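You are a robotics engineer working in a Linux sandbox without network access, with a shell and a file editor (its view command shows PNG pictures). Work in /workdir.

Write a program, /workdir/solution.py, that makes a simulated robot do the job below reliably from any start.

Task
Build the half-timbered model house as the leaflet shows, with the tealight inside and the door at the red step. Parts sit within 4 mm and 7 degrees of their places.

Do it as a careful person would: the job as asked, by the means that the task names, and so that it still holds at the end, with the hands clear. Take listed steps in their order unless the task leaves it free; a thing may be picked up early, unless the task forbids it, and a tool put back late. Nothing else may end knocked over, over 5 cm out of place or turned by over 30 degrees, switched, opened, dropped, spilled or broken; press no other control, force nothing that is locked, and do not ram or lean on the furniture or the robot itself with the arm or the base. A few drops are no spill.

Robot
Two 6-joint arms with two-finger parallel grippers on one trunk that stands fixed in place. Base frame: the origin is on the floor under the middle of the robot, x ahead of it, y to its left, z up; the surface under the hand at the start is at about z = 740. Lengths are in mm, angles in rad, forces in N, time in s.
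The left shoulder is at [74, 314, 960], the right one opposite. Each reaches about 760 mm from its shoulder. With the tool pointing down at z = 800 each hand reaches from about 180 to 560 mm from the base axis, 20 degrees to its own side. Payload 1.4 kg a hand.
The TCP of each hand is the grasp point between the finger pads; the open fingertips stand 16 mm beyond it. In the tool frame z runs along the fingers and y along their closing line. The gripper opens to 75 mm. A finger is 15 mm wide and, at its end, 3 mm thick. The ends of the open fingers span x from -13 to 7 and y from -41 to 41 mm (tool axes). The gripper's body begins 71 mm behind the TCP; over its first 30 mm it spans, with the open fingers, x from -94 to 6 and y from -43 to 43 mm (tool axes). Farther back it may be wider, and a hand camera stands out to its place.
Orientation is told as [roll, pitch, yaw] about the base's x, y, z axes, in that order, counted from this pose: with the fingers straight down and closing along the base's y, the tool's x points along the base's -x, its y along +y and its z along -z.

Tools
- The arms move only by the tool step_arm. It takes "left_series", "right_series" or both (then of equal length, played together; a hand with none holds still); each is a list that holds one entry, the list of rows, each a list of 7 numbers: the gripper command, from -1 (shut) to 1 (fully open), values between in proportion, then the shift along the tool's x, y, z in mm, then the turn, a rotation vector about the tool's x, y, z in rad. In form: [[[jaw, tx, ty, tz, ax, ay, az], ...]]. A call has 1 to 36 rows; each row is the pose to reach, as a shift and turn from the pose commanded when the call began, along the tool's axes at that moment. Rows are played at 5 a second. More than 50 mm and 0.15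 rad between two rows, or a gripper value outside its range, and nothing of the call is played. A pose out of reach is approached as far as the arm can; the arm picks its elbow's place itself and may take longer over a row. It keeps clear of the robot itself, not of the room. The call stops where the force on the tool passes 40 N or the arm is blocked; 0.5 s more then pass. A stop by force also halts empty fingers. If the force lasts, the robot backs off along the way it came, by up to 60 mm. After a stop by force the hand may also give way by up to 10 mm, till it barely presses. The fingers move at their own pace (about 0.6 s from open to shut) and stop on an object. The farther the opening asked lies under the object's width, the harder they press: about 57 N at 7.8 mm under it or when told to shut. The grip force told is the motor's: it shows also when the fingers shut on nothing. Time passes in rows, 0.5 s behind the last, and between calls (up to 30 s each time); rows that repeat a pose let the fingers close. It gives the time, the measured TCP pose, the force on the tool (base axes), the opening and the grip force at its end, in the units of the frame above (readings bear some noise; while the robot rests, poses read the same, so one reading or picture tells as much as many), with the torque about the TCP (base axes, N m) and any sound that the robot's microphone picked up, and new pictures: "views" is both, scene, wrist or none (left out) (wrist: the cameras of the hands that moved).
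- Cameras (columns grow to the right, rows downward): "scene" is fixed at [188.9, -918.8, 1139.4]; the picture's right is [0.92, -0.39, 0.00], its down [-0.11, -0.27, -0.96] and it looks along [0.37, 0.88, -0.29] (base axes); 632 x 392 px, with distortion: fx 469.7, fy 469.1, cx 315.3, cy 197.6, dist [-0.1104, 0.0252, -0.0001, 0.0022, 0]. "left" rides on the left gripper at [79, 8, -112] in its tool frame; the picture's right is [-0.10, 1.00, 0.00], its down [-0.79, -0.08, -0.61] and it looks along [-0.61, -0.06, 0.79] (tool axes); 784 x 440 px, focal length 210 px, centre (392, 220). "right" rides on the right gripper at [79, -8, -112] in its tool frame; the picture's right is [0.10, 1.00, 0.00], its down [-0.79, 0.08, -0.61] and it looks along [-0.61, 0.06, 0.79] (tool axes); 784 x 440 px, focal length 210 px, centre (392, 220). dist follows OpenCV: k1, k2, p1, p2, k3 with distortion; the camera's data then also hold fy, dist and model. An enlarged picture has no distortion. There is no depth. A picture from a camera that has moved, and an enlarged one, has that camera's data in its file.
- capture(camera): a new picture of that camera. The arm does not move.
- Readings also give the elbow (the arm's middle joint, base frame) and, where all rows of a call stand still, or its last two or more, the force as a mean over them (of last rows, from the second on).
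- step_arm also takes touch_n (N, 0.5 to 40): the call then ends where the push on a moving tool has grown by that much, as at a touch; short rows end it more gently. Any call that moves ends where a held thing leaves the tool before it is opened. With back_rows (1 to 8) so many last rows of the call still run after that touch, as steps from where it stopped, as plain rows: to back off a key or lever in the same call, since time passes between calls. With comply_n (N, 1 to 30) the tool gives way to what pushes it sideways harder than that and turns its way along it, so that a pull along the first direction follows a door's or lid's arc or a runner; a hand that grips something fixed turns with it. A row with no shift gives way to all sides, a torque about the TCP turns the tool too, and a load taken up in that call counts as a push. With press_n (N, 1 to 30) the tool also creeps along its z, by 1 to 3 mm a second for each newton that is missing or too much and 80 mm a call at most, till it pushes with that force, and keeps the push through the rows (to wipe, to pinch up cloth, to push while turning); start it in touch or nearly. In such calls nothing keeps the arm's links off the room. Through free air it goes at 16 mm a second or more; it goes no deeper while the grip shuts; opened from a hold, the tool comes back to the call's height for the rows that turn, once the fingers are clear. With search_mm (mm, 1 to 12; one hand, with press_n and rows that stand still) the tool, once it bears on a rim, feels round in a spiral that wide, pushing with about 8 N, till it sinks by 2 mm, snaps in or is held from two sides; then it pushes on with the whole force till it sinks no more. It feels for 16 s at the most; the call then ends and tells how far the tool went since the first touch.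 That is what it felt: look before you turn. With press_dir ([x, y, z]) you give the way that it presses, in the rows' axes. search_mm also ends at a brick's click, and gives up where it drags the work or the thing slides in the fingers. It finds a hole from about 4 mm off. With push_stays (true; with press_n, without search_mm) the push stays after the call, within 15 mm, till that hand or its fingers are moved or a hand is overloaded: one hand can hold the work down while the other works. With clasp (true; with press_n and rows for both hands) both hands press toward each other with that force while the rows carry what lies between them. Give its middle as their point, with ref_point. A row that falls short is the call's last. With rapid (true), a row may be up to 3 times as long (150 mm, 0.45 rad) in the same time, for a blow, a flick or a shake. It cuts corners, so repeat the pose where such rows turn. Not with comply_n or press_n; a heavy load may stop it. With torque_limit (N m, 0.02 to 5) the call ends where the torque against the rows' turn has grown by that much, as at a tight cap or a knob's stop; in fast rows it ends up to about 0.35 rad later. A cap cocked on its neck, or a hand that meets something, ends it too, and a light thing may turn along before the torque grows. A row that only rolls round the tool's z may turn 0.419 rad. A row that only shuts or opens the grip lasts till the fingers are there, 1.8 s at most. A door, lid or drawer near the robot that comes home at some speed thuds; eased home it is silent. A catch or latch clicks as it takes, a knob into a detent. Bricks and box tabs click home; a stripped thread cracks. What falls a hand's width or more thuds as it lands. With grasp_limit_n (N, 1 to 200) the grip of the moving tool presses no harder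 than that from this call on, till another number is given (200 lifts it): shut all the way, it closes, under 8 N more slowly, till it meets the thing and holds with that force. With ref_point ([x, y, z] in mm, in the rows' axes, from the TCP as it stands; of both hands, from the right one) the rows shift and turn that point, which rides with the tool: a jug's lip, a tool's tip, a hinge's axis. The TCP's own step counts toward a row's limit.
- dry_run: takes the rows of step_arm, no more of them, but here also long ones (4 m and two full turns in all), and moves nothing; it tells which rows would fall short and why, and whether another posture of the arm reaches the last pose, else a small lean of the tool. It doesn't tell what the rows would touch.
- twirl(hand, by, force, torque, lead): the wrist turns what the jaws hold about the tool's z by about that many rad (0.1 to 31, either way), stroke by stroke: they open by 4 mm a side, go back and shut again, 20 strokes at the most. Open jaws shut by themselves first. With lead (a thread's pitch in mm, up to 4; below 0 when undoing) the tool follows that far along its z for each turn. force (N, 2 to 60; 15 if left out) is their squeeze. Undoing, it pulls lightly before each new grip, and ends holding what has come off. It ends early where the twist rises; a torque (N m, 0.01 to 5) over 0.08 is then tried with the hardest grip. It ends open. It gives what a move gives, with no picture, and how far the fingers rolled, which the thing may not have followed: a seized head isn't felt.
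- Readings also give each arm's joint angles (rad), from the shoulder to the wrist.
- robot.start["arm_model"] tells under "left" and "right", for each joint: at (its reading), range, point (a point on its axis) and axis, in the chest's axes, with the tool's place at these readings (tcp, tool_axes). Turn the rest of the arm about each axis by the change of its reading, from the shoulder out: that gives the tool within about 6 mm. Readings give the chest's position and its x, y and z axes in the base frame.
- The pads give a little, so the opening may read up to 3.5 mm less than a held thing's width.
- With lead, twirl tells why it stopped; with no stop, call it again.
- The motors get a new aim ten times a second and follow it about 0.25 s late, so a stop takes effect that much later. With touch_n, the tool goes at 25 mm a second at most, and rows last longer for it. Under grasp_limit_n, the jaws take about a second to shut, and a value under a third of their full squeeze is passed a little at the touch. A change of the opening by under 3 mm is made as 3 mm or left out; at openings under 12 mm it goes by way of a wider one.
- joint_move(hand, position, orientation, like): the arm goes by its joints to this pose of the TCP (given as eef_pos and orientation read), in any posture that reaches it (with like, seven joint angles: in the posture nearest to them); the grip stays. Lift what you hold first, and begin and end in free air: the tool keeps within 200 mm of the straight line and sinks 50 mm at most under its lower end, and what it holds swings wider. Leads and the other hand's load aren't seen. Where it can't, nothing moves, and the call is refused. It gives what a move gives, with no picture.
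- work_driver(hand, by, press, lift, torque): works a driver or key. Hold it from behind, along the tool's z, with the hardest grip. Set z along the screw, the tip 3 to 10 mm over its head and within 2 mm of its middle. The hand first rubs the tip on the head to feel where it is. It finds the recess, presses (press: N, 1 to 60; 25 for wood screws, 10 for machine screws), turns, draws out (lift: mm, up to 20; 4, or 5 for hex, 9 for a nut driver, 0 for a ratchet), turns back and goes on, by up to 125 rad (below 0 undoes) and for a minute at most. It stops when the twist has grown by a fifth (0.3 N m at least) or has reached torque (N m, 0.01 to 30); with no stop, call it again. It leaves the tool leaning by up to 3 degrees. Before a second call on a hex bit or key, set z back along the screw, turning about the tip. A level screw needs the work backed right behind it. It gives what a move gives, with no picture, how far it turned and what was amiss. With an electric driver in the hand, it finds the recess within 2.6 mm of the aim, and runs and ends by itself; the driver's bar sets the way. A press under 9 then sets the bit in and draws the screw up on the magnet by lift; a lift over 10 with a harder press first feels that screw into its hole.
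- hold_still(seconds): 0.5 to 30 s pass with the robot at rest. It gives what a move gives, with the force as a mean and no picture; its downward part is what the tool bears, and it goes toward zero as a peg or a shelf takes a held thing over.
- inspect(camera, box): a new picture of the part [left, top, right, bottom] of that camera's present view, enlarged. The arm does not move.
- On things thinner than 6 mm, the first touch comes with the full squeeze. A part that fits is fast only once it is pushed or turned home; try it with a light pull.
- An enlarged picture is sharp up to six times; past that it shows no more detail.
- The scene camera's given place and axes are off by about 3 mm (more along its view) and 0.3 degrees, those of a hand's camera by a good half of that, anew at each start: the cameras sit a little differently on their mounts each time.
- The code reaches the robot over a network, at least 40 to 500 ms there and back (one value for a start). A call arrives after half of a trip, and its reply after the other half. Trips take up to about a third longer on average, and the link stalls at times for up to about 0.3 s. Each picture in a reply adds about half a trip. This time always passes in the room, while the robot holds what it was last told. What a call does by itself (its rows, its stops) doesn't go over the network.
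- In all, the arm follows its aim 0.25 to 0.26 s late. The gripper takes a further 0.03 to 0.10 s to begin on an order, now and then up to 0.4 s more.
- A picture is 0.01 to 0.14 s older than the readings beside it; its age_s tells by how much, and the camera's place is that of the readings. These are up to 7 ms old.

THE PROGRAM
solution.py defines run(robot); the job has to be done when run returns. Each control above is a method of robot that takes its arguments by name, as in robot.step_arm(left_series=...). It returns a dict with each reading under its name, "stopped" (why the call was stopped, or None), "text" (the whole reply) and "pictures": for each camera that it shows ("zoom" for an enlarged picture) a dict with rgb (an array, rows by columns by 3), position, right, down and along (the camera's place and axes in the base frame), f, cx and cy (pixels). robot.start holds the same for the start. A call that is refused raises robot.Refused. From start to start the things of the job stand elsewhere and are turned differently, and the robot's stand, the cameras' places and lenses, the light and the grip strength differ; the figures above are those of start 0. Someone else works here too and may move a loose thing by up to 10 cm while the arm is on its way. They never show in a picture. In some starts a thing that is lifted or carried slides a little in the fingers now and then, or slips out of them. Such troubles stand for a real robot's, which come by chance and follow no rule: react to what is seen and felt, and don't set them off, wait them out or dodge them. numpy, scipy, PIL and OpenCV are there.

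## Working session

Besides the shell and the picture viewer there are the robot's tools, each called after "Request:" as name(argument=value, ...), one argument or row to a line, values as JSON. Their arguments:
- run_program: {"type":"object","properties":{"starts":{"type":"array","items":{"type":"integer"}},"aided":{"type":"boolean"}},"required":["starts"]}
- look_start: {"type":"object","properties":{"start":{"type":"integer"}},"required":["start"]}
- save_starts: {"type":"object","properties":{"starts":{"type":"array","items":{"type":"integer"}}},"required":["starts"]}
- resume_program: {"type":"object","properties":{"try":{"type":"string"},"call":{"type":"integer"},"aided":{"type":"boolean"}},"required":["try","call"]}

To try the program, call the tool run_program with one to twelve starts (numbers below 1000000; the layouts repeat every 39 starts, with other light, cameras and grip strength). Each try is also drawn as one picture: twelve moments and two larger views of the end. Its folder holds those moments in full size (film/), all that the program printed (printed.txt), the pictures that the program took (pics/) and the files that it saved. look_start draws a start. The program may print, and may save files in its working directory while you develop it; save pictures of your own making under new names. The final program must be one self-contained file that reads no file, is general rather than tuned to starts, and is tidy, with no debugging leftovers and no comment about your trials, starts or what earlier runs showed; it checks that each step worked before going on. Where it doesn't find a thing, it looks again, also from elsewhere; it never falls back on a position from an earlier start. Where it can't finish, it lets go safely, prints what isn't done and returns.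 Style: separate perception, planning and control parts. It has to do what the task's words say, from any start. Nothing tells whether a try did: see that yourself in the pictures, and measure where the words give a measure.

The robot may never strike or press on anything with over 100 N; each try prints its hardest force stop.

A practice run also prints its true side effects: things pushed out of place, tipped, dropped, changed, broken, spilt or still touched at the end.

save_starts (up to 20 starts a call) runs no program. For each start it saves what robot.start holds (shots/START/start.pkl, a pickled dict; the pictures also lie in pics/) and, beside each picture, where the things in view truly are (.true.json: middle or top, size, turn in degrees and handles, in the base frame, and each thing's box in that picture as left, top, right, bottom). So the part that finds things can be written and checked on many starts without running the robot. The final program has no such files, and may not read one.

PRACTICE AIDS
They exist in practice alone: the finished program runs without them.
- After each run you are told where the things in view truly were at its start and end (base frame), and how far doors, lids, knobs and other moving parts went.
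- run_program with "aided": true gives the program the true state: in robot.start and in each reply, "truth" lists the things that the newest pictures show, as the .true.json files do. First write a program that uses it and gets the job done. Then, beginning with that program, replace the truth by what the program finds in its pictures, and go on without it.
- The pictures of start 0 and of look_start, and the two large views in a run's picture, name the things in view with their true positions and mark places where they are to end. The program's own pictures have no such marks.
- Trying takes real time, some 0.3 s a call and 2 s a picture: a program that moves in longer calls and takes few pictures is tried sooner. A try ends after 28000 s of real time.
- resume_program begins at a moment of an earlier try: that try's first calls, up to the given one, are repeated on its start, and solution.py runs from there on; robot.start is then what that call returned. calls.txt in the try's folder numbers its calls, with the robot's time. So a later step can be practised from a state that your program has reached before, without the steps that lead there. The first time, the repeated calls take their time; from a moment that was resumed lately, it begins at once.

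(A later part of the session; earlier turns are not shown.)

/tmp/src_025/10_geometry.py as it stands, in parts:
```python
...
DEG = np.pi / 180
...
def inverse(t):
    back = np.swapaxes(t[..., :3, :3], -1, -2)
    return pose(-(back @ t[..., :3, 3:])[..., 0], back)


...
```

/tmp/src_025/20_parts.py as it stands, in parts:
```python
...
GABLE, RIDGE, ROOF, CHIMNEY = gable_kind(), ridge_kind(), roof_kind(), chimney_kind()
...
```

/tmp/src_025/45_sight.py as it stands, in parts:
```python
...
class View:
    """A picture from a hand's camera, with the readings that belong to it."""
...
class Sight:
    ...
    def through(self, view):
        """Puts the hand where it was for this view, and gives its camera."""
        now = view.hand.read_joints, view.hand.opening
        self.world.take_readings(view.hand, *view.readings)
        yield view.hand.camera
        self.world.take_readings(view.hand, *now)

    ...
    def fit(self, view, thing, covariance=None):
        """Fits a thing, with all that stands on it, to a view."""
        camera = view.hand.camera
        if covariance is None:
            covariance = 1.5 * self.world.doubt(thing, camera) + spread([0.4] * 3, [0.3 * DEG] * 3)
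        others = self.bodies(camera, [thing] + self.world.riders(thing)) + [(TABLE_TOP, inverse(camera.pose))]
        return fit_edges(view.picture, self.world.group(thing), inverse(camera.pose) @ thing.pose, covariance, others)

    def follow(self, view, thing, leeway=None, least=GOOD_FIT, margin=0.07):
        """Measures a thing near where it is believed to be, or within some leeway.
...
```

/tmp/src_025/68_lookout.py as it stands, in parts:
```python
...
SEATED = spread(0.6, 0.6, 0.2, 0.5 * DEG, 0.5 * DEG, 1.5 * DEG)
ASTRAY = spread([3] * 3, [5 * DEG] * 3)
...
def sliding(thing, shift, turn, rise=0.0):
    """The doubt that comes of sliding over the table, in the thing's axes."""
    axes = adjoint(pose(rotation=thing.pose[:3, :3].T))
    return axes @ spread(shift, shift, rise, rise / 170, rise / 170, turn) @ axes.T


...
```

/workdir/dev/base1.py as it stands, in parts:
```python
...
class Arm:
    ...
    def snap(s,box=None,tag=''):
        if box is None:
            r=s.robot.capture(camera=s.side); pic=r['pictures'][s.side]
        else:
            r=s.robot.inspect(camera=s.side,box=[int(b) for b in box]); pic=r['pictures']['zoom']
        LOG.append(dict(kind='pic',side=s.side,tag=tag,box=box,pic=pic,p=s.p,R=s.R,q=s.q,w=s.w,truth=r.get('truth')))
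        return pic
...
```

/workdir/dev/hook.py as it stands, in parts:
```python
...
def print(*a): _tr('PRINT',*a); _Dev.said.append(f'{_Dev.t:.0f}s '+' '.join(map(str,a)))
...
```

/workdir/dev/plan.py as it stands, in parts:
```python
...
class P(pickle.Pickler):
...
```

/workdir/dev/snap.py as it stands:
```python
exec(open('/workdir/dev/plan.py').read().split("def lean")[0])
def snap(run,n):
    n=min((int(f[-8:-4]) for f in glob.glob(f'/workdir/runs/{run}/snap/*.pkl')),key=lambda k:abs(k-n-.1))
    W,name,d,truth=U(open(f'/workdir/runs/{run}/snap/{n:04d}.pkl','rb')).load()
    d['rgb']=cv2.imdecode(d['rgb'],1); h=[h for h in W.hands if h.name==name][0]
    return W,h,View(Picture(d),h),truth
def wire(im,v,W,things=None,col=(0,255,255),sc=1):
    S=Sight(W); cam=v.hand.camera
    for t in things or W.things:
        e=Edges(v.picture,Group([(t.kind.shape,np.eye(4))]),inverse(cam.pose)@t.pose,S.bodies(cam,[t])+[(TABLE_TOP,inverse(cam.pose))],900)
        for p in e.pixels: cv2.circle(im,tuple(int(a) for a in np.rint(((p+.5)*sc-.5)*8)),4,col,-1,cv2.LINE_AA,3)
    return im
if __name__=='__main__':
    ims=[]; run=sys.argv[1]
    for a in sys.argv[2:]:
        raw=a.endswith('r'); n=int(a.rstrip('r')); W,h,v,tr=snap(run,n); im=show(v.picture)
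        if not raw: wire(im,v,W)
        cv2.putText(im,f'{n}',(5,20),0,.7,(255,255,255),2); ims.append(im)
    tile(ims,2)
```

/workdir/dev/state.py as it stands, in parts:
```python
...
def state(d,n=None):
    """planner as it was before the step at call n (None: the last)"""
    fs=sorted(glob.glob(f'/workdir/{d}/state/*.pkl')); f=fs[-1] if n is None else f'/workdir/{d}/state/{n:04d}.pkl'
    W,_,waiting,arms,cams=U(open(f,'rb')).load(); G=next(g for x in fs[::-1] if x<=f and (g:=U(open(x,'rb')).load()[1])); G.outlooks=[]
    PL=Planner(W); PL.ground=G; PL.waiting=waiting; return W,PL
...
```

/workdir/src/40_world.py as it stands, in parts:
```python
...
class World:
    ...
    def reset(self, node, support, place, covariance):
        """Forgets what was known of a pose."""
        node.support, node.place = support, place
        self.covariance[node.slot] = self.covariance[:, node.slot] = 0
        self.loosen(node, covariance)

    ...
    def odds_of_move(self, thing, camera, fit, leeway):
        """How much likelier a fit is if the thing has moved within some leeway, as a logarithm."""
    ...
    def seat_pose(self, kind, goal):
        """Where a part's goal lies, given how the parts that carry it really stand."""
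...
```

```bash
cd /workdir && cat /tmp/t71_?.txt > /tmp/t71.txt; python3 - <<'E'
import numpy as np, collections
R=[l.split() for l in open('/tmp/t71.txt')]
D=collections.defaultdict(list)
for r in R:
    if float(r[6])>=0.5: D[r[2][:3],r[3]].append(float(r[8]))
for k,v in sorted(D.items()): print(k,len(v),np.percentile(v,[50,90,99,100]).round(1))
print('--- big')
for r in R:
    if max(float(r[6]),float(r[7]))>=0.5 and int(r[5])>=60 and (float(r[8])>6 or float(r[10])>3.2 or float(r[11])>5): print(' '.join(r))
E
```

```text
('new', 'brick_panel') 55 [-5.  13.3 20.3 20.9]
('new', 'chimney') 18 [-7.2 -3.7 -1.4 -1. ]
('new', 'corner_post') 120 [-8.6 -7.1 -2.5 -2. ]
('new', 'door_panel') 28 [-4.8 -2.1  1.7  2. ]
('new', 'gable') 52 [-9.9 -8.1 -5.7 -5.1]
('new', 'plaster_panel') 60 [-7.1 -2.9  1.8  5.2]
('new', 'ridge_beam') 25 [-5.7  8.6 39.5 47.2]
('new', 'roof_half') 44 [-8.4 -5.7  3.2  3.6]
('new', 'tealight') 30 [-8.  -7.  -6.2 -6.1]
('new', 'timber_frame') 28 [-10.2  -9.7  -9.3  -9.2]
('new', 'wall_post') 60 [-9.  -7.3 -4.3 -3.6]
('new', 'window_panel') 27 [-6.8 -4.2 -1.6 -1.4]
('old', 'gable') 181 [-10.1  -6.1  22.4  38. ]
('old', 'ridge_beam') 60 [-7.6  2.2 19.  31.9]
('old', 'roof_half') 39 [-10.2  -1.3  20.2  25.9]
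('old', 'timber_frame') 127 [-10.9  -5.8   3.5  13.4]
--- big
025_start188 299 new1 tealight left 129 0.79 0.80 -7.4 -7.4 3.6 0.6
025_start188 321 new1 corner_post right 391 0.78 0.80 -8.1 -7.5 7.8 0.6
025_start188 343 new1 corner_post right 296 0.87 0.89 -5.0 -4.2 5.4 0.9
025_start188 371 new1 corner_post right 438 0.72 0.76 -2.0 9.4 7.2 5.7
025_start188 402 new1 corner_post right 236 0.77 0.81 -8.0 -6.3 8.6 2.8
025_start188 424 new1 wall_post right 331 0.74 0.76 -8.6 -7.5 4.2 2.6
025_start188 452 new1 wall_post right 377 0.83 0.84 -7.4 -7.9 5.2 0.8
025_start188 487 new0 plaster_panel left 196 0.75 0.67 -7.5 38.3 6.6 2.7
025_start188 531 new0 plaster_panel left 167 0.74 0.70 -6.5 86.7 8.0 6.9
025_start188 565 new0 brick_panel left 193 0.69 0.68 -5.5 108.1 9.8 4.7
025_start188 565 new1 brick_panel right 112 0.72 0.65 -5.7 200.7 3.3 8.5
025_start188 603 new0 brick_panel left 64 0.69 0.81 -0.3 48.5 6.6 7.4
025_start188 603 new1 brick_panel right 442 0.48 0.76 14.4 74.0 2.5 0.6
025_start188 639 new1 window_panel right 225 0.87 0.89 -5.2 -5.0 6.1 2.3
025_start188 674 new0 door_panel left 165 0.81 0.84 -7.1 58.6 8.1 5.2
025_start188 788 new0 ridge_beam right 239 0.82 0.81 -5.4 -1.4 3.3 0.6
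025_start188 788 new1 ridge_beam left 365 0.76 0.78 9.0 10.5 1.2 3.7
025_start188 907 old1 timber_frame left 148 0.84 0.83 -8.3 38.0 0.7 6.6
025_start188 907 old0 roof_half right 593 0.78 0.69 11.0 31.4 2.8 2.2
025_start188 930 new1 chimney left 107 0.82 0.80 -5.3 35.8 5.3 8.5
025_start188 930 old1 timber_frame left 262 0.62 0.83 -8.3 45.0 5.0 6.4
025_start188 930 old0 roof_half right 504 0.78 0.79 -14.6 -14.7 3.4 0.6
025_start188 930 old0 ridge_beam right 225 0.53 0.52 -4.0 17.8 7.6 4.2
025_start189 172 new1 corner_post right 488 0.84 0.81 -11.1 15.6 7.5 2.4
025_start189 194 new1 corner_post right 371 0.83 0.84 -10.9 -10.6 4.0 0.3
025_start189 219 new1 corner_post right 306 0.83 0.84 -8.5 -7.9 5.0 2.1
025_start189 248 new1 corner_post right 233 0.83 0.85 -8.6 -8.4 4.0 1.2
025_start189 393 new0 brick_panel left 208 0.69 0.70 -5.9 33.1 5.4 4.8
025_start189 431 new0 brick_panel left 77 0.71 0.83 -2.9 16.2 9.5 10.4
025_start189 431 new1 brick_panel right 274 0.85 0.86 11.9 14.7 0.9 0.4
025_start189 465 new0 window_panel left 150 0.77 0.80 -7.3 -5.2 0.4 5.6
025_start189 596 new1 ridge_beam right 448 0.71 0.73 -8.3 -5.0 3.6 0.9
025_start189 636 old1 ridge_beam left 389 0.62 0.64 -9.3 -6.8 4.3 0.8
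025_start189 688 old1 roof_half right 521 0.78 0.78 -11.7 -10.5 3.5 0.8
025_start189 712 new1 chimney left 121 0.76 0.79 -8.4 -7.1 3.4 1.1
025_start189 712 old1 timber_frame left 162 0.74 0.83 4.0 293.3 5.6 12.3
025_start189 712 old1 ridge_beam left 201 0.52 0.82 31.9 553.2 6.8 18.2
025_start174 144 new1 corner_post right 490 0.78 0.79 -7.6 -7.4 8.1 2.0
025_start174 170 new1 corner_post right 393 0.84 0.88 -9.8 -9.7 8.8 0.4
025_start174 197 new1 corner_post right 273 0.83 0.86 -7.6 -7.8 6.9 2.0
025_start174 220 new1 corner_post right 293 0.77 0.80 -10.1 -9.8 6.4 0.5
025_start174 250 new1 wall_post right 445 0.83 0.84 -11.2 -11.2 4.5 0.8
025_start174 399 new1 brick_panel right 258 0.71 0.72 7.5 17.3 1.5 0.5
025_start174 438 new0 brick_panel left 208 0.71 0.76 -5.6 12.2 4.2 1.0
025_start174 473 new0 window_panel left 154 0.93 0.95 -4.5 -4.3 4.3 0.9
025_start174 606 new1 ridge_beam right 292 0.53 0.60 15.2 65.9 1.3 7.7
025_start174 683 old1 timber_frame right 153 0.61 0.59 -5.7 20.0 4.3 4.3
025_start174 683 old0 roof_half left 546 0.83 0.79 25.9 53.7 2.2 2.7
025_start174 713 old1 timber_frame left 79 0.73 0.88 -5.8 525.7 1.5 10.0
025_start174 713 old1 ridge_beam left 226 0.69 0.74 -10.0 -4.0 3.5 1.6
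025_start182 390 new1 corner_post right 485 0.81 0.81 -10.7 -9.6 3.3 0.4
025_start182 414 new1 corner_post right 381 0.87 0.89 -9.3 -9.2 6.9 0.8
025_start182 462 new1 corner_post right 308 0.86 0.88 -10.3 -9.2 4.3 1.3
025_start182 484 new1 wall_post right 269 0.86 0.87 -9.3 -9.5 4.7 1.4
025_start182 508 new1 wall_post right 332 0.82 0.83 -9.0 -9.4 3.7 1.0
025_start182 615 new0 brick_panel left 209 0.73 0.77 -6.0 16.0 5.5 1.7
025_start182 615 new1 brick_panel right 253 0.78 0.77 6.9 8.6 2.2 0.3
025_start182 651 new0 brick_panel left 74 0.76 0.83 -4.3 1.5 6.9 5.3
025_start182 682 new1 window_panel right 169 0.84 0.89 -1.4 7.8 6.9 5.4
025_start182 713 new0 door_panel left 172 0.81 0.79 -3.4 25.1 5.5 7.2
025_start182 713 new1 door_panel right 128 0.86 0.89 -4.3 0.2 2.9 7.3
025_start182 823 new1 ridge_beam right 350 0.70 0.74 47.2 70.7 6.2 7.3
025_start182 950 old1 roof_half right 572 0.83 0.83 -10.7 -10.2 3.6 0.7
025_start182 950 old1 ridge_beam right 189 0.84 0.86 -11.0 -9.8 4.0 1.0
025_start182 976 new0 chimney right 197 0.88 0.88 -1.0 -1.0 3.4 1.3
025_start182 976 new1 chimney left 179 0.78 0.82 -4.9 1.9 4.3 1.6
025_start182 976 old0 ridge_beam right 307 0.93 0.93 -7.3 -7.1 3.6 1.2
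025_start159 96 new1 corner_post right 428 0.78 0.81 -8.3 -7.3 9.2 1.6
025_start159 122 new1 corner_post right 246 0.77 0.80 -7.7 -6.5 7.7 1.3
025_start159 143 new1 corner_post right 357 0.86 0.90 -11.0 -10.8 6.6 0.7
025_start159 168 new1 corner_post right 232 0.80 0.83 -8.7 -8.6 5.2 0.5
025_start159 194 new1 wall_post right 273 0.79 0.83 -9.1 -8.9 6.3 1.3
025_start159 220 new1 wall_post right 365 0.79 0.83 -9.9 -9.5 6.5 0.8
025_start159 261 new0 plaster_panel left 169 0.86 0.83 -5.2 6.0 4.3 3.8
025_start159 261 new1 plaster_panel right 256 0.92 0.90 -9.3 -8.5 3.5 0.1
025_start159 334 new0 brick_panel left 97 0.67 0.67 -1.9 13.3 5.3 4.1
025_start159 334 new1 brick_panel right 293 0.70 0.73 14.7 29.8 1.2 0.6
025_start159 370 new0 brick_panel left 187 0.73 0.78 -4.2 15.3 3.9 2.4
025_start159 435 new0 door_panel left 149 0.81 0.84 -5.6 1.7 5.0 2.4
025_start159 538 new1 ridge_beam right 354 0.75 0.79 -1.2 4.5 7.3 1.4
025_start159 562 old1 ridge_beam left 320 0.61 0.64 -5.7 6.4 6.3 1.4
025_start159 625 old1 timber_frame right 150 0.63 0.63 2.2 37.6 3.7 6.8
025_start159 653 old1 ridge_beam left 152 0.71 0.74 3.8 149.7 5.5 3.9
025_start161 142 new1 corner_post right 408 0.83 0.84 -2.3 -1.9 4.4 1.8
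025_start161 168 new1 corner_post right 303 0.85 0.89 -7.4 -7.4 6.9 0.8
025_start161 192 new1 corner_post right 385 0.72 0.72 -7.4 -7.5 6.4 1.7
025_start161 221 new1 corner_post right 259 0.77 0.81 -7.5 -7.7 6.4 1.2
025_start161 245 new1 wall_post right 313 0.76 0.78 -4.8 -5.1 5.9 1.0
025_start161 270 new1 wall_post right 332 0.79 0.82 -9.2 -9.1 4.2 0.9
025_start161 305 new0 plaster_panel left 92 0.76 0.75 -0.7 31.8 5.4 3.1
025_start161 386 new0 brick_panel left 92 0.56 0.56 -2.8 27.9 4.5 6.3
025_start161 386 new1 brick_panel right 398 0.72 0.73 14.3 17.0 0.3 0.9
025_start161 421 new0 brick_panel left 200 0.65 0.72 -6.2 31.9 8.9 0.6
025_start161 458 new1 window_panel right 278 0.86 0.87 -9.8 -9.5 3.7 0.3
025_start161 493 new0 door_panel left 144 0.79 0.80 -4.8 4.5 6.2 2.1
025_start161 517 new1 timber_frame left 557 0.76 0.76 -11.0 -10.9 3.9 0.4
025_start161 565 old1 timber_frame left 408 0.79 0.81 -9.2 -7.5 4.3 0.6
025_start161 674 new1 chimney left 131 0.87 0.90 -8.3 -8.1 3.9 1.8
025_start161 674 old0 roof_half right 484 0.90 0.90 -12.2 -11.9 4.0 0.2
025_start161 674 old0 gable right 68 0.68 0.67 -7.6 -4.3 4.7 2.9
025_start161 674 old0 ridge_beam right 346 0.62 0.76 2.9 41.7 9.8 1.8
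021_start135 129 new1 corner_post right 483 0.80 0.81 -8.4 -2.3 8.7 4.0
021_start135 157 new1 corner_post right 315 0.83 0.85 -10.1 -9.9 4.9 0.3
021_start135 183 new1 corner_post right 412 0.85 0.87 -8.4 -9.1 6.8 0.7
021_start135 207 new1 corner_post right 294 0.82 0.83 -9.9 -9.3 4.7 1.0
021_start135 233 new1 wall_post right 337 0.77 0.80 -6.3 -7.8 6.9 1.8
021_start135 257 new1 wall_post right 460 0.80 0.83 -8.0 -8.3 6.9 0.8
021_start135 335 new0 plaster_panel left 157 0.90 0.90 -3.5 -3.8 3.4 1.8
021_start135 372 new0 brick_panel left 91 0.65 0.66 -3.9 -1.8 4.1 4.8
021_start135 372 new1 brick_panel right 280 0.70 0.72 19.8 28.4 1.7 0.4
021_start135 411 new0 brick_panel left 200 0.67 0.67 -6.9 -6.3 3.5 0.8
021_start135 443 new0 window_panel left 151 0.77 0.87 -6.8 105.4 6.2 8.6
021_start135 480 new0 door_panel left 137 0.78 0.81 -4.6 2.6 6.8 0.7
021_start135 585 new1 ridge_beam right 287 0.54 0.58 -5.5 36.4 7.4 6.0
021_start135 585 old1 gable right 618 0.73 0.74 38.0 39.0 1.4 0.8
021_start135 609 old1 ridge_beam left 289 0.59 0.62 10.1 18.2 5.4 1.6
025_start191 84 new1 corner_post right 463 0.94 0.92 -10.1 -9.3 4.9 1.1
025_start191 137 new1 corner_post right 615 0.83 0.85 -9.8 -9.7 3.8 0.5
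025_start191 170 new1 corner_post right 238 0.90 0.92 -8.8 -8.6 5.3 1.0
025_start191 224 new1 wall_post right 267 0.76 0.78 -10.2 -10.1 3.3 0.3
025_start191 332 new0 brick_panel left 129 0.68 0.63 -5.5 138.7 13.5 8.4
025_start191 332 new1 brick_panel right 416 0.76 0.77 15.6 18.4 0.8 0.3
025_start191 372 new0 brick_panel left 222 0.81 0.90 -0.9 112.1 11.9 1.9
025_start191 408 new0 window_panel left 152 0.77 0.73 -6.1 44.0 6.7 5.8
025_start191 444 new0 door_panel left 156 0.85 0.86 -2.0 9.7 3.7 0.9
025_start191 520 new0 gable right 757 0.73 0.75 -6.2 -4.5 4.2 0.5
025_start191 551 new1 ridge_beam left 374 0.50 0.53 6.8 13.8 2.5 5.3
025_start191 629 old1 roof_half right 526 0.77 0.77 -6.3 -5.2 5.3 1.1
025_start191 629 old0 gable left 121 0.72 0.72 -9.5 -8.4 3.7 1.3
025_start191 629 old0 ridge_beam left 176 0.55 0.58 -7.6 -6.6 3.5 2.9
025_start191 680 new1 chimney left 132 0.86 0.87 -8.7 -8.3 3.4 1.7
025_start191 680 old1 timber_frame left 195 0.72 0.68 -10.5 -3.8 5.8 1.0
025_start191 680 old0 roof_half right 180 0.88 0.88 -5.8 -5.8 3.4 1.3
025_start191 680 old1 roof_half left 64 0.85 0.83 1.1 1.9 3.4 1.8
025_start191 680 old1 gable left 117 0.84 0.82 -11.3 -11.2 3.4 0.6
025_start191 680 old1 ridge_beam left 230 0.35 0.89 31.5 507.2 3.2 15.1
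025_start171 131 new1 corner_post right 401 0.84 0.88 -9.4 -9.4 9.0 1.0
025_start171 152 new1 corner_post right 298 0.80 0.84 -9.9 -9.7 6.7 0.6
025_start171 181 new1 corner_post right 471 0.78 0.81 -3.1 72.8 12.4 12.7
025_start171 207 new1 corner_post right 274 0.82 0.82 -8.9 -7.1 7.6 2.9
025_start171 233 new1 wall_post right 324 0.79 0.80 -9.0 -8.9 5.5 1.1
025_start171 255 new1 wall_post right 445 0.81 0.86 -7.4 -8.2 7.6 0.6
025_start171 368 new0 brick_panel left 225 0.72 0.77 -6.8 19.8 3.6 4.0
025_start171 403 new0 brick_panel left 200 0.69 0.68 -5.4 -3.1 5.4 1.5
025_start171 435 new0 window_panel left 165 0.76 0.75 -6.1 3.1 3.3 0.5
025_start171 469 new0 door_panel left 156 0.85 0.83 1.0 24.6 5.5 2.9
025_start171 578 new0 ridge_beam right 360 0.60 0.65 -6.8 -2.4 4.9 2.5
025_start171 578 new1 ridge_beam left 572 0.76 0.77 5.8 9.2 6.5 2.4
025_start171 578 old0 gable right 583 0.85 0.85 21.2 22.0 1.7 0.2
025_start171 578 old1 gable left 482 0.91 0.91 27.1 27.3 2.5 0.2
025_start171 603 old0 ridge_beam left 822 0.73 0.79 7.6 376.2 2.9 7.7
025_start171 603 old1 ridge_beam right 455 0.72 0.73 -2.1 -0.2 4.6 0.4
025_start171 652 old0 gable right 126 0.74 0.78 -6.4 -5.6 3.8 2.5
025_start171 689 old1 roof_half left 363 0.88 0.90 -12.9 -13.1 3.4 0.2
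025_start166 211 new1 corner_post right 448 0.81 0.82 -10.1 -9.7 4.4 1.2
025_start166 233 new1 corner_post right 378 0.89 0.92 -11.3 -11.1 4.1 0.7
025_start166 335 new1 wall_post right 269 0.68 0.74 -10.3 19.4 15.5 2.5
025_start166 480 new0 brick_panel left 230 0.71 0.76 -5.0 18.5 5.6 2.6
025_start166 517 new0 brick_panel right 84 0.73 0.65 -4.4 257.7 11.7 14.5
025_start166 517 new1 brick_panel left 92 0.63 0.65 2.9 54.4 5.7 10.1
025_start166 552 new1 window_panel left 143 0.90 0.93 -4.8 -3.1 3.9 1.8
025_start166 678 old0 gable right 754 0.87 0.87 8.9 9.7 0.6 0.7
025_start166 708 new1 ridge_beam left 319 0.57 0.61 1.8 7.7 6.4 2.1
025_start166 737 old1 ridge_beam left 200 0.59 0.77 -11.3 239.6 2.6 12.1
025_start178 124 new1 corner_post right 366 0.84 0.85 -11.4 -11.1 3.7 0.3
025_start178 148 new1 corner_post right 287 0.79 0.81 -8.1 -6.7 5.5 2.6
025_start178 177 new1 corner_post right 236 0.91 0.91 -9.7 -9.7 3.3 0.4
025_start178 271 new0 plaster_panel left 170 0.81 0.74 -4.4 44.2 8.3 4.4
025_start178 338 new0 brick_panel left 93 0.59 0.76 -2.6 28.5 5.0 3.3
025_start178 338 new1 brick_panel right 378 0.77 0.78 20.9 20.7 1.6 0.5
025_start178 484 new0 brick_panel right 168 0.78 0.77 -6.3 4.3 3.3 2.1
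025_start178 484 new1 brick_panel left 82 0.70 0.64 -9.5 45.0 3.8 12.3
025_start178 527 new0 window_panel left 90 0.78 0.77 -6.2 11.9 6.5 2.9
025_start178 749 old0 timber_frame left 177 0.77 0.87 -4.8 49.4 5.2 6.8
025_start178 749 old1 gable right 609 0.86 0.88 -13.2 -2.2 4.3 1.7
025_start183 83 new1 corner_post right 412 0.82 0.83 -10.0 -9.8 4.9 0.5
025_start183 164 new1 corner_post right 361 0.78 0.79 -4.5 12.4 5.2 3.1
025_start183 189 new1 wall_post right 358 0.81 0.82 -8.2 -8.3 5.2 0.7
025_start183 217 new1 wall_post right 361 0.77 0.78 -8.8 -9.1 4.1 0.7
025_start183 253 new0 plaster_panel left 148 0.84 0.88 -6.2 -2.8 3.4 2.6
025_start183 253 new1 plaster_panel right 407 0.92 0.92 -7.9 -8.4 3.5 1.4
025_start183 285 new1 plaster_panel right 326 0.92 0.92 -9.1 -9.5 4.6 1.1
025_start183 322 new0 brick_panel left 200 0.76 0.81 -6.3 22.1 10.1 2.1
025_start183 360 new0 brick_panel left 91 0.65 0.63 -4.4 0.5 6.4 5.0
025_start183 395 new0 window_panel left 173 0.73 0.76 -7.1 1.8 7.8 6.5
025_start183 395 new1 window_panel right 159 0.79 0.85 -2.1 21.4 3.7 9.7
025_start183 430 new0 door_panel left 160 0.81 0.82 -4.2 -3.6 3.3 6.1
025_start183 481 new0 gable right 836 0.78 0.70 -8.2 11.1 5.0 2.3
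025_start180 97 new1 corner_post right 418 0.78 0.78 -9.7 -9.3 3.8 0.4
025_start180 123 new1 corner_post right 271 0.90 0.92 -9.6 -9.2 6.0 0.7
025_start180 149 new1 corner_post right 294 0.88 0.90 -9.8 -9.7 4.5 0.5
025_start180 195 new1 wall_post right 315 0.80 0.81 -10.7 -10.6 3.3 0.7
025_start180 276 new1 plaster_panel right 431 0.93 0.92 -8.6 -9.0 5.9 1.4
025_start180 316 new0 plaster_panel left 138 0.83 0.85 -4.5 4.3 3.3 1.4
025_start180 316 new1 plaster_panel right 315 0.93 0.94 -9.1 -9.4 4.7 1.3
021_start155 113 new1 corner_post right 352 0.78 0.79 -8.3 -4.5 5.8 5.2
021_start155 135 new1 corner_post right 365 0.89 0.90 -11.1 -11.3 3.6 0.4
021_start155 159 new1 corner_post right 286 0.89 0.91 -11.2 -11.2 4.6 0.5
021_start155 189 new1 corner_post right 247 0.78 0.78 -9.2 -7.7 4.7 2.4
021_start155 211 new0 wall_post left 226 0.62 0.63 -7.5 -3.9 4.4 0.9
021_start155 211 new1 wall_post right 309 0.84 0.84 -10.2 -9.4 4.5 1.0
021_start155 232 new1 wall_post right 341 0.85 0.85 -9.6 -9.6 5.5 0.9
021_start155 265 new0 plaster_panel left 152 0.84 0.84 -6.5 -5.7 3.5 2.1
021_start155 265 new1 plaster_panel right 406 0.93 0.91 -8.3 -8.3 5.1 1.0
021_start155 302 new1 plaster_panel right 268 0.86 0.85 -8.5 -8.1 4.0 0.5
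021_start155 341 new0 brick_panel left 107 0.59 0.63 -4.6 15.4 9.6 10.4
021_start155 341 new1 brick_panel right 325 0.80 0.82 15.7 16.6 1.1 0.7
021_start155 381 new0 brick_panel left 102 0.65 0.66 -5.6 -1.7 5.8 4.7
021_start155 381 new1 brick_panel right 75 0.82 0.71 -4.0 160.6 3.6 9.3
021_start155 417 new1 window_panel right 159 0.84 0.88 -3.7 1.6 5.1 4.1
021_start155 467 new0 door_panel left 142 0.87 0.82 -6.1 -1.4 5.2 2.3
021_start155 635 new0 ridge_beam left 170 0.76 0.73 -7.9 1.8 4.9 1.4
021_start155 635 new1 ridge_beam right 350 0.70 0.73 8.1 69.6 5.8 7.0
021_start155 662 old0 timber_frame right 390 0.75 0.89 13.4 8.4 1.6 1.5
021_start155 662 old1 timber_frame left 390 0.65 0.65 -5.8 -1.3 4.4 1.0
021_start155 693 old1 timber_frame right 142 0.65 0.74 -5.0 17.2 4.4 3.9
021_start155 718 old0 gable right 62 0.84 0.82 -9.1 -6.3 4.0 3.1
021_start155 718 old0 ridge_beam right 347 0.69 0.72 -7.6 48.7 5.9 4.4
021_start150 257 new1 corner_post right 370 0.84 0.84 -7.8 -8.2 5.2 1.1
021_start150 286 new1 corner_post right 264 0.90 0.93 -8.9 -8.2 6.0 1.1
021_start150 308 new1 wall_post right 302 0.75 0.78 -9.1 72.3 20.1 5.1
021_start150 334 new1 wall_post right 325 0.83 0.85 -9.6 -9.0 4.1 1.3
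021_start150 369 new0 plaster_panel left 167 0.76 0.81 -6.0 15.3 4.3 3.4
021_start150 489 new0 brick_panel left 109 0.67 0.73 -5.1 47.6 11.8 4.1
021_start150 556 new0 brick_panel left 217 0.71 0.69 -3.8 128.9 15.8 6.7
021_start150 592 new0 window_panel left 151 0.76 0.88 -6.7 131.5 7.6 9.4
021_start150 592 new1 window_panel right 355 0.24 0.94 9.5 238.9 1.1 0.7
021_start150 731 new1 ridge_beam right 403 0.69 0.67 -9.2 24.9 12.0 3.2
021_start150 758 old0 gable right 98 0.75 0.73 -9.2 -8.5 3.9 2.0
```

```bash
cd /workdir && grep -E "SET|DONE|PRINT|FOUND|TAKE|fit gable" runs/021_start135/trace.txt | awk '$2>="c540" && $2<="c562" && length($2)==4' | cut -c1-110 | tail -n 40
```

```text
1084.0 c542     fit gable q0.78 n595 [-0.6 -1.2 -0.7][-0.4 0.4 0.6] 
1084.0 c542     fit gable q0.78 n595 [-0.6 -1.2 -0.8][-0.4 0.4 0.6] wide
1084.0 c543     fit gable q0.81 n652 [3.1 -0.2 -2.3][0.3 0.6 0.1] 
1084.0 c543     fit gable q0.81 n653 [2.9 -0.2 -2.2][0.4 0.5 0.2] wide
1084.0 c543     fit gable q0.88 n741 [0.4 -0.3 -0.2][0.1 -0.3 0.2] 
1093.3 c546     fit gable q0.77 n592 [-0.1 -0.3 0.4][-0.1 -0.1 0.2] 
1093.3 c546     fit gable q0.77 n593 [-0.1 -0.3 0.4][-0.2 -0.1 0.1] wide
1093.3 c547     fit gable q0.79 n651 [2.8 -0.6 -1.5][0.2 0.3 0.1] 
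1093.3 c547     fit gable q0.79 n653 [2.7 -0.6 -1.4][0.2 0.3 0.2] wide
1109.1 c555     fit gable q0.81 n841 [-0.2 0.7 -0.2][-0.1 0.3 -0.0] 
1109.1 c555     fit gable q0.77 n845 [-0.1 -7.2 2.9][-3.4 0.2 0.3] wide
1109.1 c555     fit gable q0.81 n842 [-0.0 0.1 -0.2][0.0 0.0 0.0] 
1109.1 c555     fit gable q0.19 n722 [0.9 0.2 -1.0][0.9 -0.6 -0.7] 
1109.1 c555     fit gable q0.17 n771 [1.1 -0.0 1.9][0.1 -0.4 0.1] 
1109.1 c555 PRINT Setback: the gable isn't where it was.
1109.1 c557     fit gable q0.88 n774 [-0.3 1.5 5.3][-5.7 -0.3 -2.1] 
1109.1 c557     fit gable q0.89 n772 [-0.5 1.5 5.6][-5.9 -0.5 -2.3] wide
1109.1 c557 FOUND gable (346,186,858 y117) up [0.0 -0.1 1.0]
1109.1 c557 TAKE ridge beam left (241,-24,746 y-60) cost 0.7 lean 10 slack 0 grip [0.0 0.0 17.0] cpu 214
```

```bash
cd /workdir && cat > /tmp/t72.py <<'E'
exec(open('/workdir/dev/state.py').read())
run='021_start135'; n=557
W,h,v2,tr=snap(run,n); _,h1,v1,_=snap(run,n-1)
v1=View(v1.picture,[x for x in W.hands if x.name==h1.name][0]); S=Sight(W); P=W.things[0]
t=[x for x in W.things if x.kind is GABLE and not x.built][0]; g=t.haunts[0]
W.reset(t,P,inverse(P.pose)@W.seat_pose(t.kind,g),SEATED)
for v in (v1,v2):
    print(S.follow(v,P,sliding(P,8,5*DEG)))
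    with S.through(v) as cam:
        f=S.fit(v,t); print(f.count,f.quality,f.count>12 and W.odds_of_move(t,cam,f,ASTRAY))
E
python3 /tmp/t72.py
```

```text
False
769 0.19968504957924765 15.025389561066163
True
774 0.8763667104558832 79.78205187353956
```

```bash
cd /workdir && grep -E "press|SET|DONE|PRINT" runs/025_start180/trace.txt | awk '$1>625 && $1<776' | cut -c1-125
```

```text
 633.1 c325 SET brick panel (427,138,764 y87) cost 0.3 lean 20 
 654.2 c334   press 13 to 99.2 f0 [0.2 -0.1 96.6][0.1 -0.4 0.2] aim [0.0 0.0] [0.0 0.0] w 5.0
 659.9 c337   press 13 to 87.2 f0 [-1.0 -0.8 85.8][-0.3 0.1 0.1] aim [0.0 0.0] [0.0 0.0] w 5.0
 665.5 c340   press 13 to 74.2 f0 [-1.1 -1.6 77.5][-0.4 0.4 0.1] aim [0.0 0.0] [0.0 0.0] w 5.0
 671.2 c343   press 13 to 74.2 f0 [-0.4 0.7 77.2][-0.5 0.5 -0.2] aim [0.0 0.0] [0.7 0.8] w 5.0
 676.9 c346   press 13 to 74.2 f0 [-0.4 0.6 76.9][-0.4 0.2 0.1] aim [0.1 -0.2] [1.0 0.6] w 5.0
 682.4 c349   press 13 to 74.2 f0 [0.8 1.9 76.4][-0.1 0.0 0.4] aim [0.4 0.5] [0.6 0.5] w 5.0
 684.6 c350   press 6 to 71.4 f0.0 [-0.5 0.7 76.3][-0.6 0.4 0.3] aim [0.4 0.5] [0.6 0.5] w 5.0
 690.4 c353   press 13 to 74.2 f0 [0.8 -0.8 76.6][-0.4 -0.0 -0.4] aim [0.9 -0.8] [1.4 0.4] w 5.0
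 692.7 c354   press 6 to 71.6 f0.0 [1.1 -1.1 76.1][-0.6 0.6 -0.3] aim [0.9 -0.8] [1.4 0.4] w 5.0
 698.0 c357   press 13 to 74.2 f0 [0.3 -0.5 75.9][-0.5 0.4 -0.7] aim [0.4 -0.4] [1.6 0.6] w 5.0
 700.2 c358   press 6 to 70.9 f0.0 [-0.8 -0.7 75.9][-0.6 0.6 -0.5] aim [0.4 -0.4] [1.6 0.6] w 5.0
 705.9 c361   press 13 to 74.2 f0 [1.2 2.7 76.1][-0.2 0.2 -0.7] aim [-0.4 1.3] [1.9 1.0] w 5.0
 708.1 c362   press 6 to 71.1 f0.0 [-1.0 2.6 75.8][-0.8 0.6 -0.8] aim [-0.4 1.3] [1.9 1.0] w 5.0
 713.7 c365   press 13 to 74.2 f0 [-0.3 1.5 75.9][-0.3 0.1 0.0] aim [-1.6 1.7] [1.9 0.6] w 5.0
 715.9 c366   press 6 to 70.9 f0.0 [-0.6 1.1 75.6][-0.7 0.4 0.1] aim [-1.6 1.7] [1.9 0.6] w 5.0
 721.6 c369   press 13 to 74.2 f0 [-0.2 1.5 75.9][-0.4 0.2 0.4] aim [-1.5 1.7] [1.9 0.7] w 5.0
 723.8 c370   press 6 to 70.9 f0.0 [-1.7 1.0 75.5][-0.7 0.7 0.2] aim [-1.5 1.7] [1.9 0.7] w 5.0
 729.4 c373   press 13 to 74.2 f0 [1.9 2.0 78.2][-0.4 0.2 0.7] aim [1.4 1.6] [2.3 1.0] w 5.0
 734.9 c376   press 13 to 74.2 f0 [-1.0 2.4 75.9][-0.1 0.2 0.5] aim [-2.0 1.2] [2.0 0.8] w 5.0
 737.1 c377   press 6 to 70.9 f0.0 [-3.1 2.3 75.8][-0.6 0.6 0.2] aim [-2.0 1.2] [2.0 0.8] w 5.0
 743.0 c380   press 13 to 74.2 f0 [2.0 -0.8 75.7][-0.5 0.2 -0.6] aim [0.7 -0.4] [2.4 0.6] w 5.0
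 745.3 c381   press 6 to 70.7 f0.0 [1.4 -1.3 75.3][-0.6 0.7 -0.5] aim [0.7 -0.4] [2.4 0.6] w 5.0
 750.8 c384   press 13 to 74.2 f0 [4.9 1.6 72.6][0.1 -0.2 -0.9] aim [1.2 0.6] [2.4 0.9] w 5.0
 753.0 c385   press 6 to 67.6 f0.0 [3.3 2.9 65.5][-0.1 0.1 -1.0] aim [1.2 0.6] [2.4 0.9] w 5.0
 755.1 c386   press 6 to 49.5 f0.0 [3.9 2.1 49.6][-0.3 0.2 -0.9] aim [1.2 0.6] [2.4 0.9] w 5.0
 757.3 c387   press 6 to 33.6 f0.0 [4.2 1.2 33.8][-0.2 -0.1 -1.0] aim [1.2 0.6] [2.4 0.9] w 5.0
 759.5 c388   press 6 to 17.8 f0.0 [4.0 0.2 16.5][-0.4 0.0 -0.9] aim [1.2 0.6] [2.4 0.9] w 5.0
 761.7 c389   press 6 to 0.5 f0.0 [4.8 -0.2 4.2][-0.6 -0.0 -0.7] aim [1.2 0.6] [2.4 0.9] w 5.0
 763.8 c390   press 6 to -1.0 f0.0 [4.2 -0.2 3.4][-0.6 0.1 -0.7] aim [1.2 0.6] [2.4 0.9] w 5.0
 766.0 c391   press 6 to -1.0 f1.5 [4.0 -0.1 3.1][-0.6 0.1 -0.8] aim [1.2 0.6] [2.4 0.9] w 5.0
 768.2 c392   press 6 to -1.0 f3.0 [4.4 0.1 3.1][-0.5 -0.0 -0.8] aim [1.2 0.6] [2.4 0.9] w 5.0
 770.4 c393   press 6 to -1.0 f0.7 [4.1 -0.2 3.2][-0.7 0.1 -0.8] aim [1.2 0.6] [2.4 0.9] w 5.0
 774.7 c398 PRINT Setback: the wall post isn't where it was.
```

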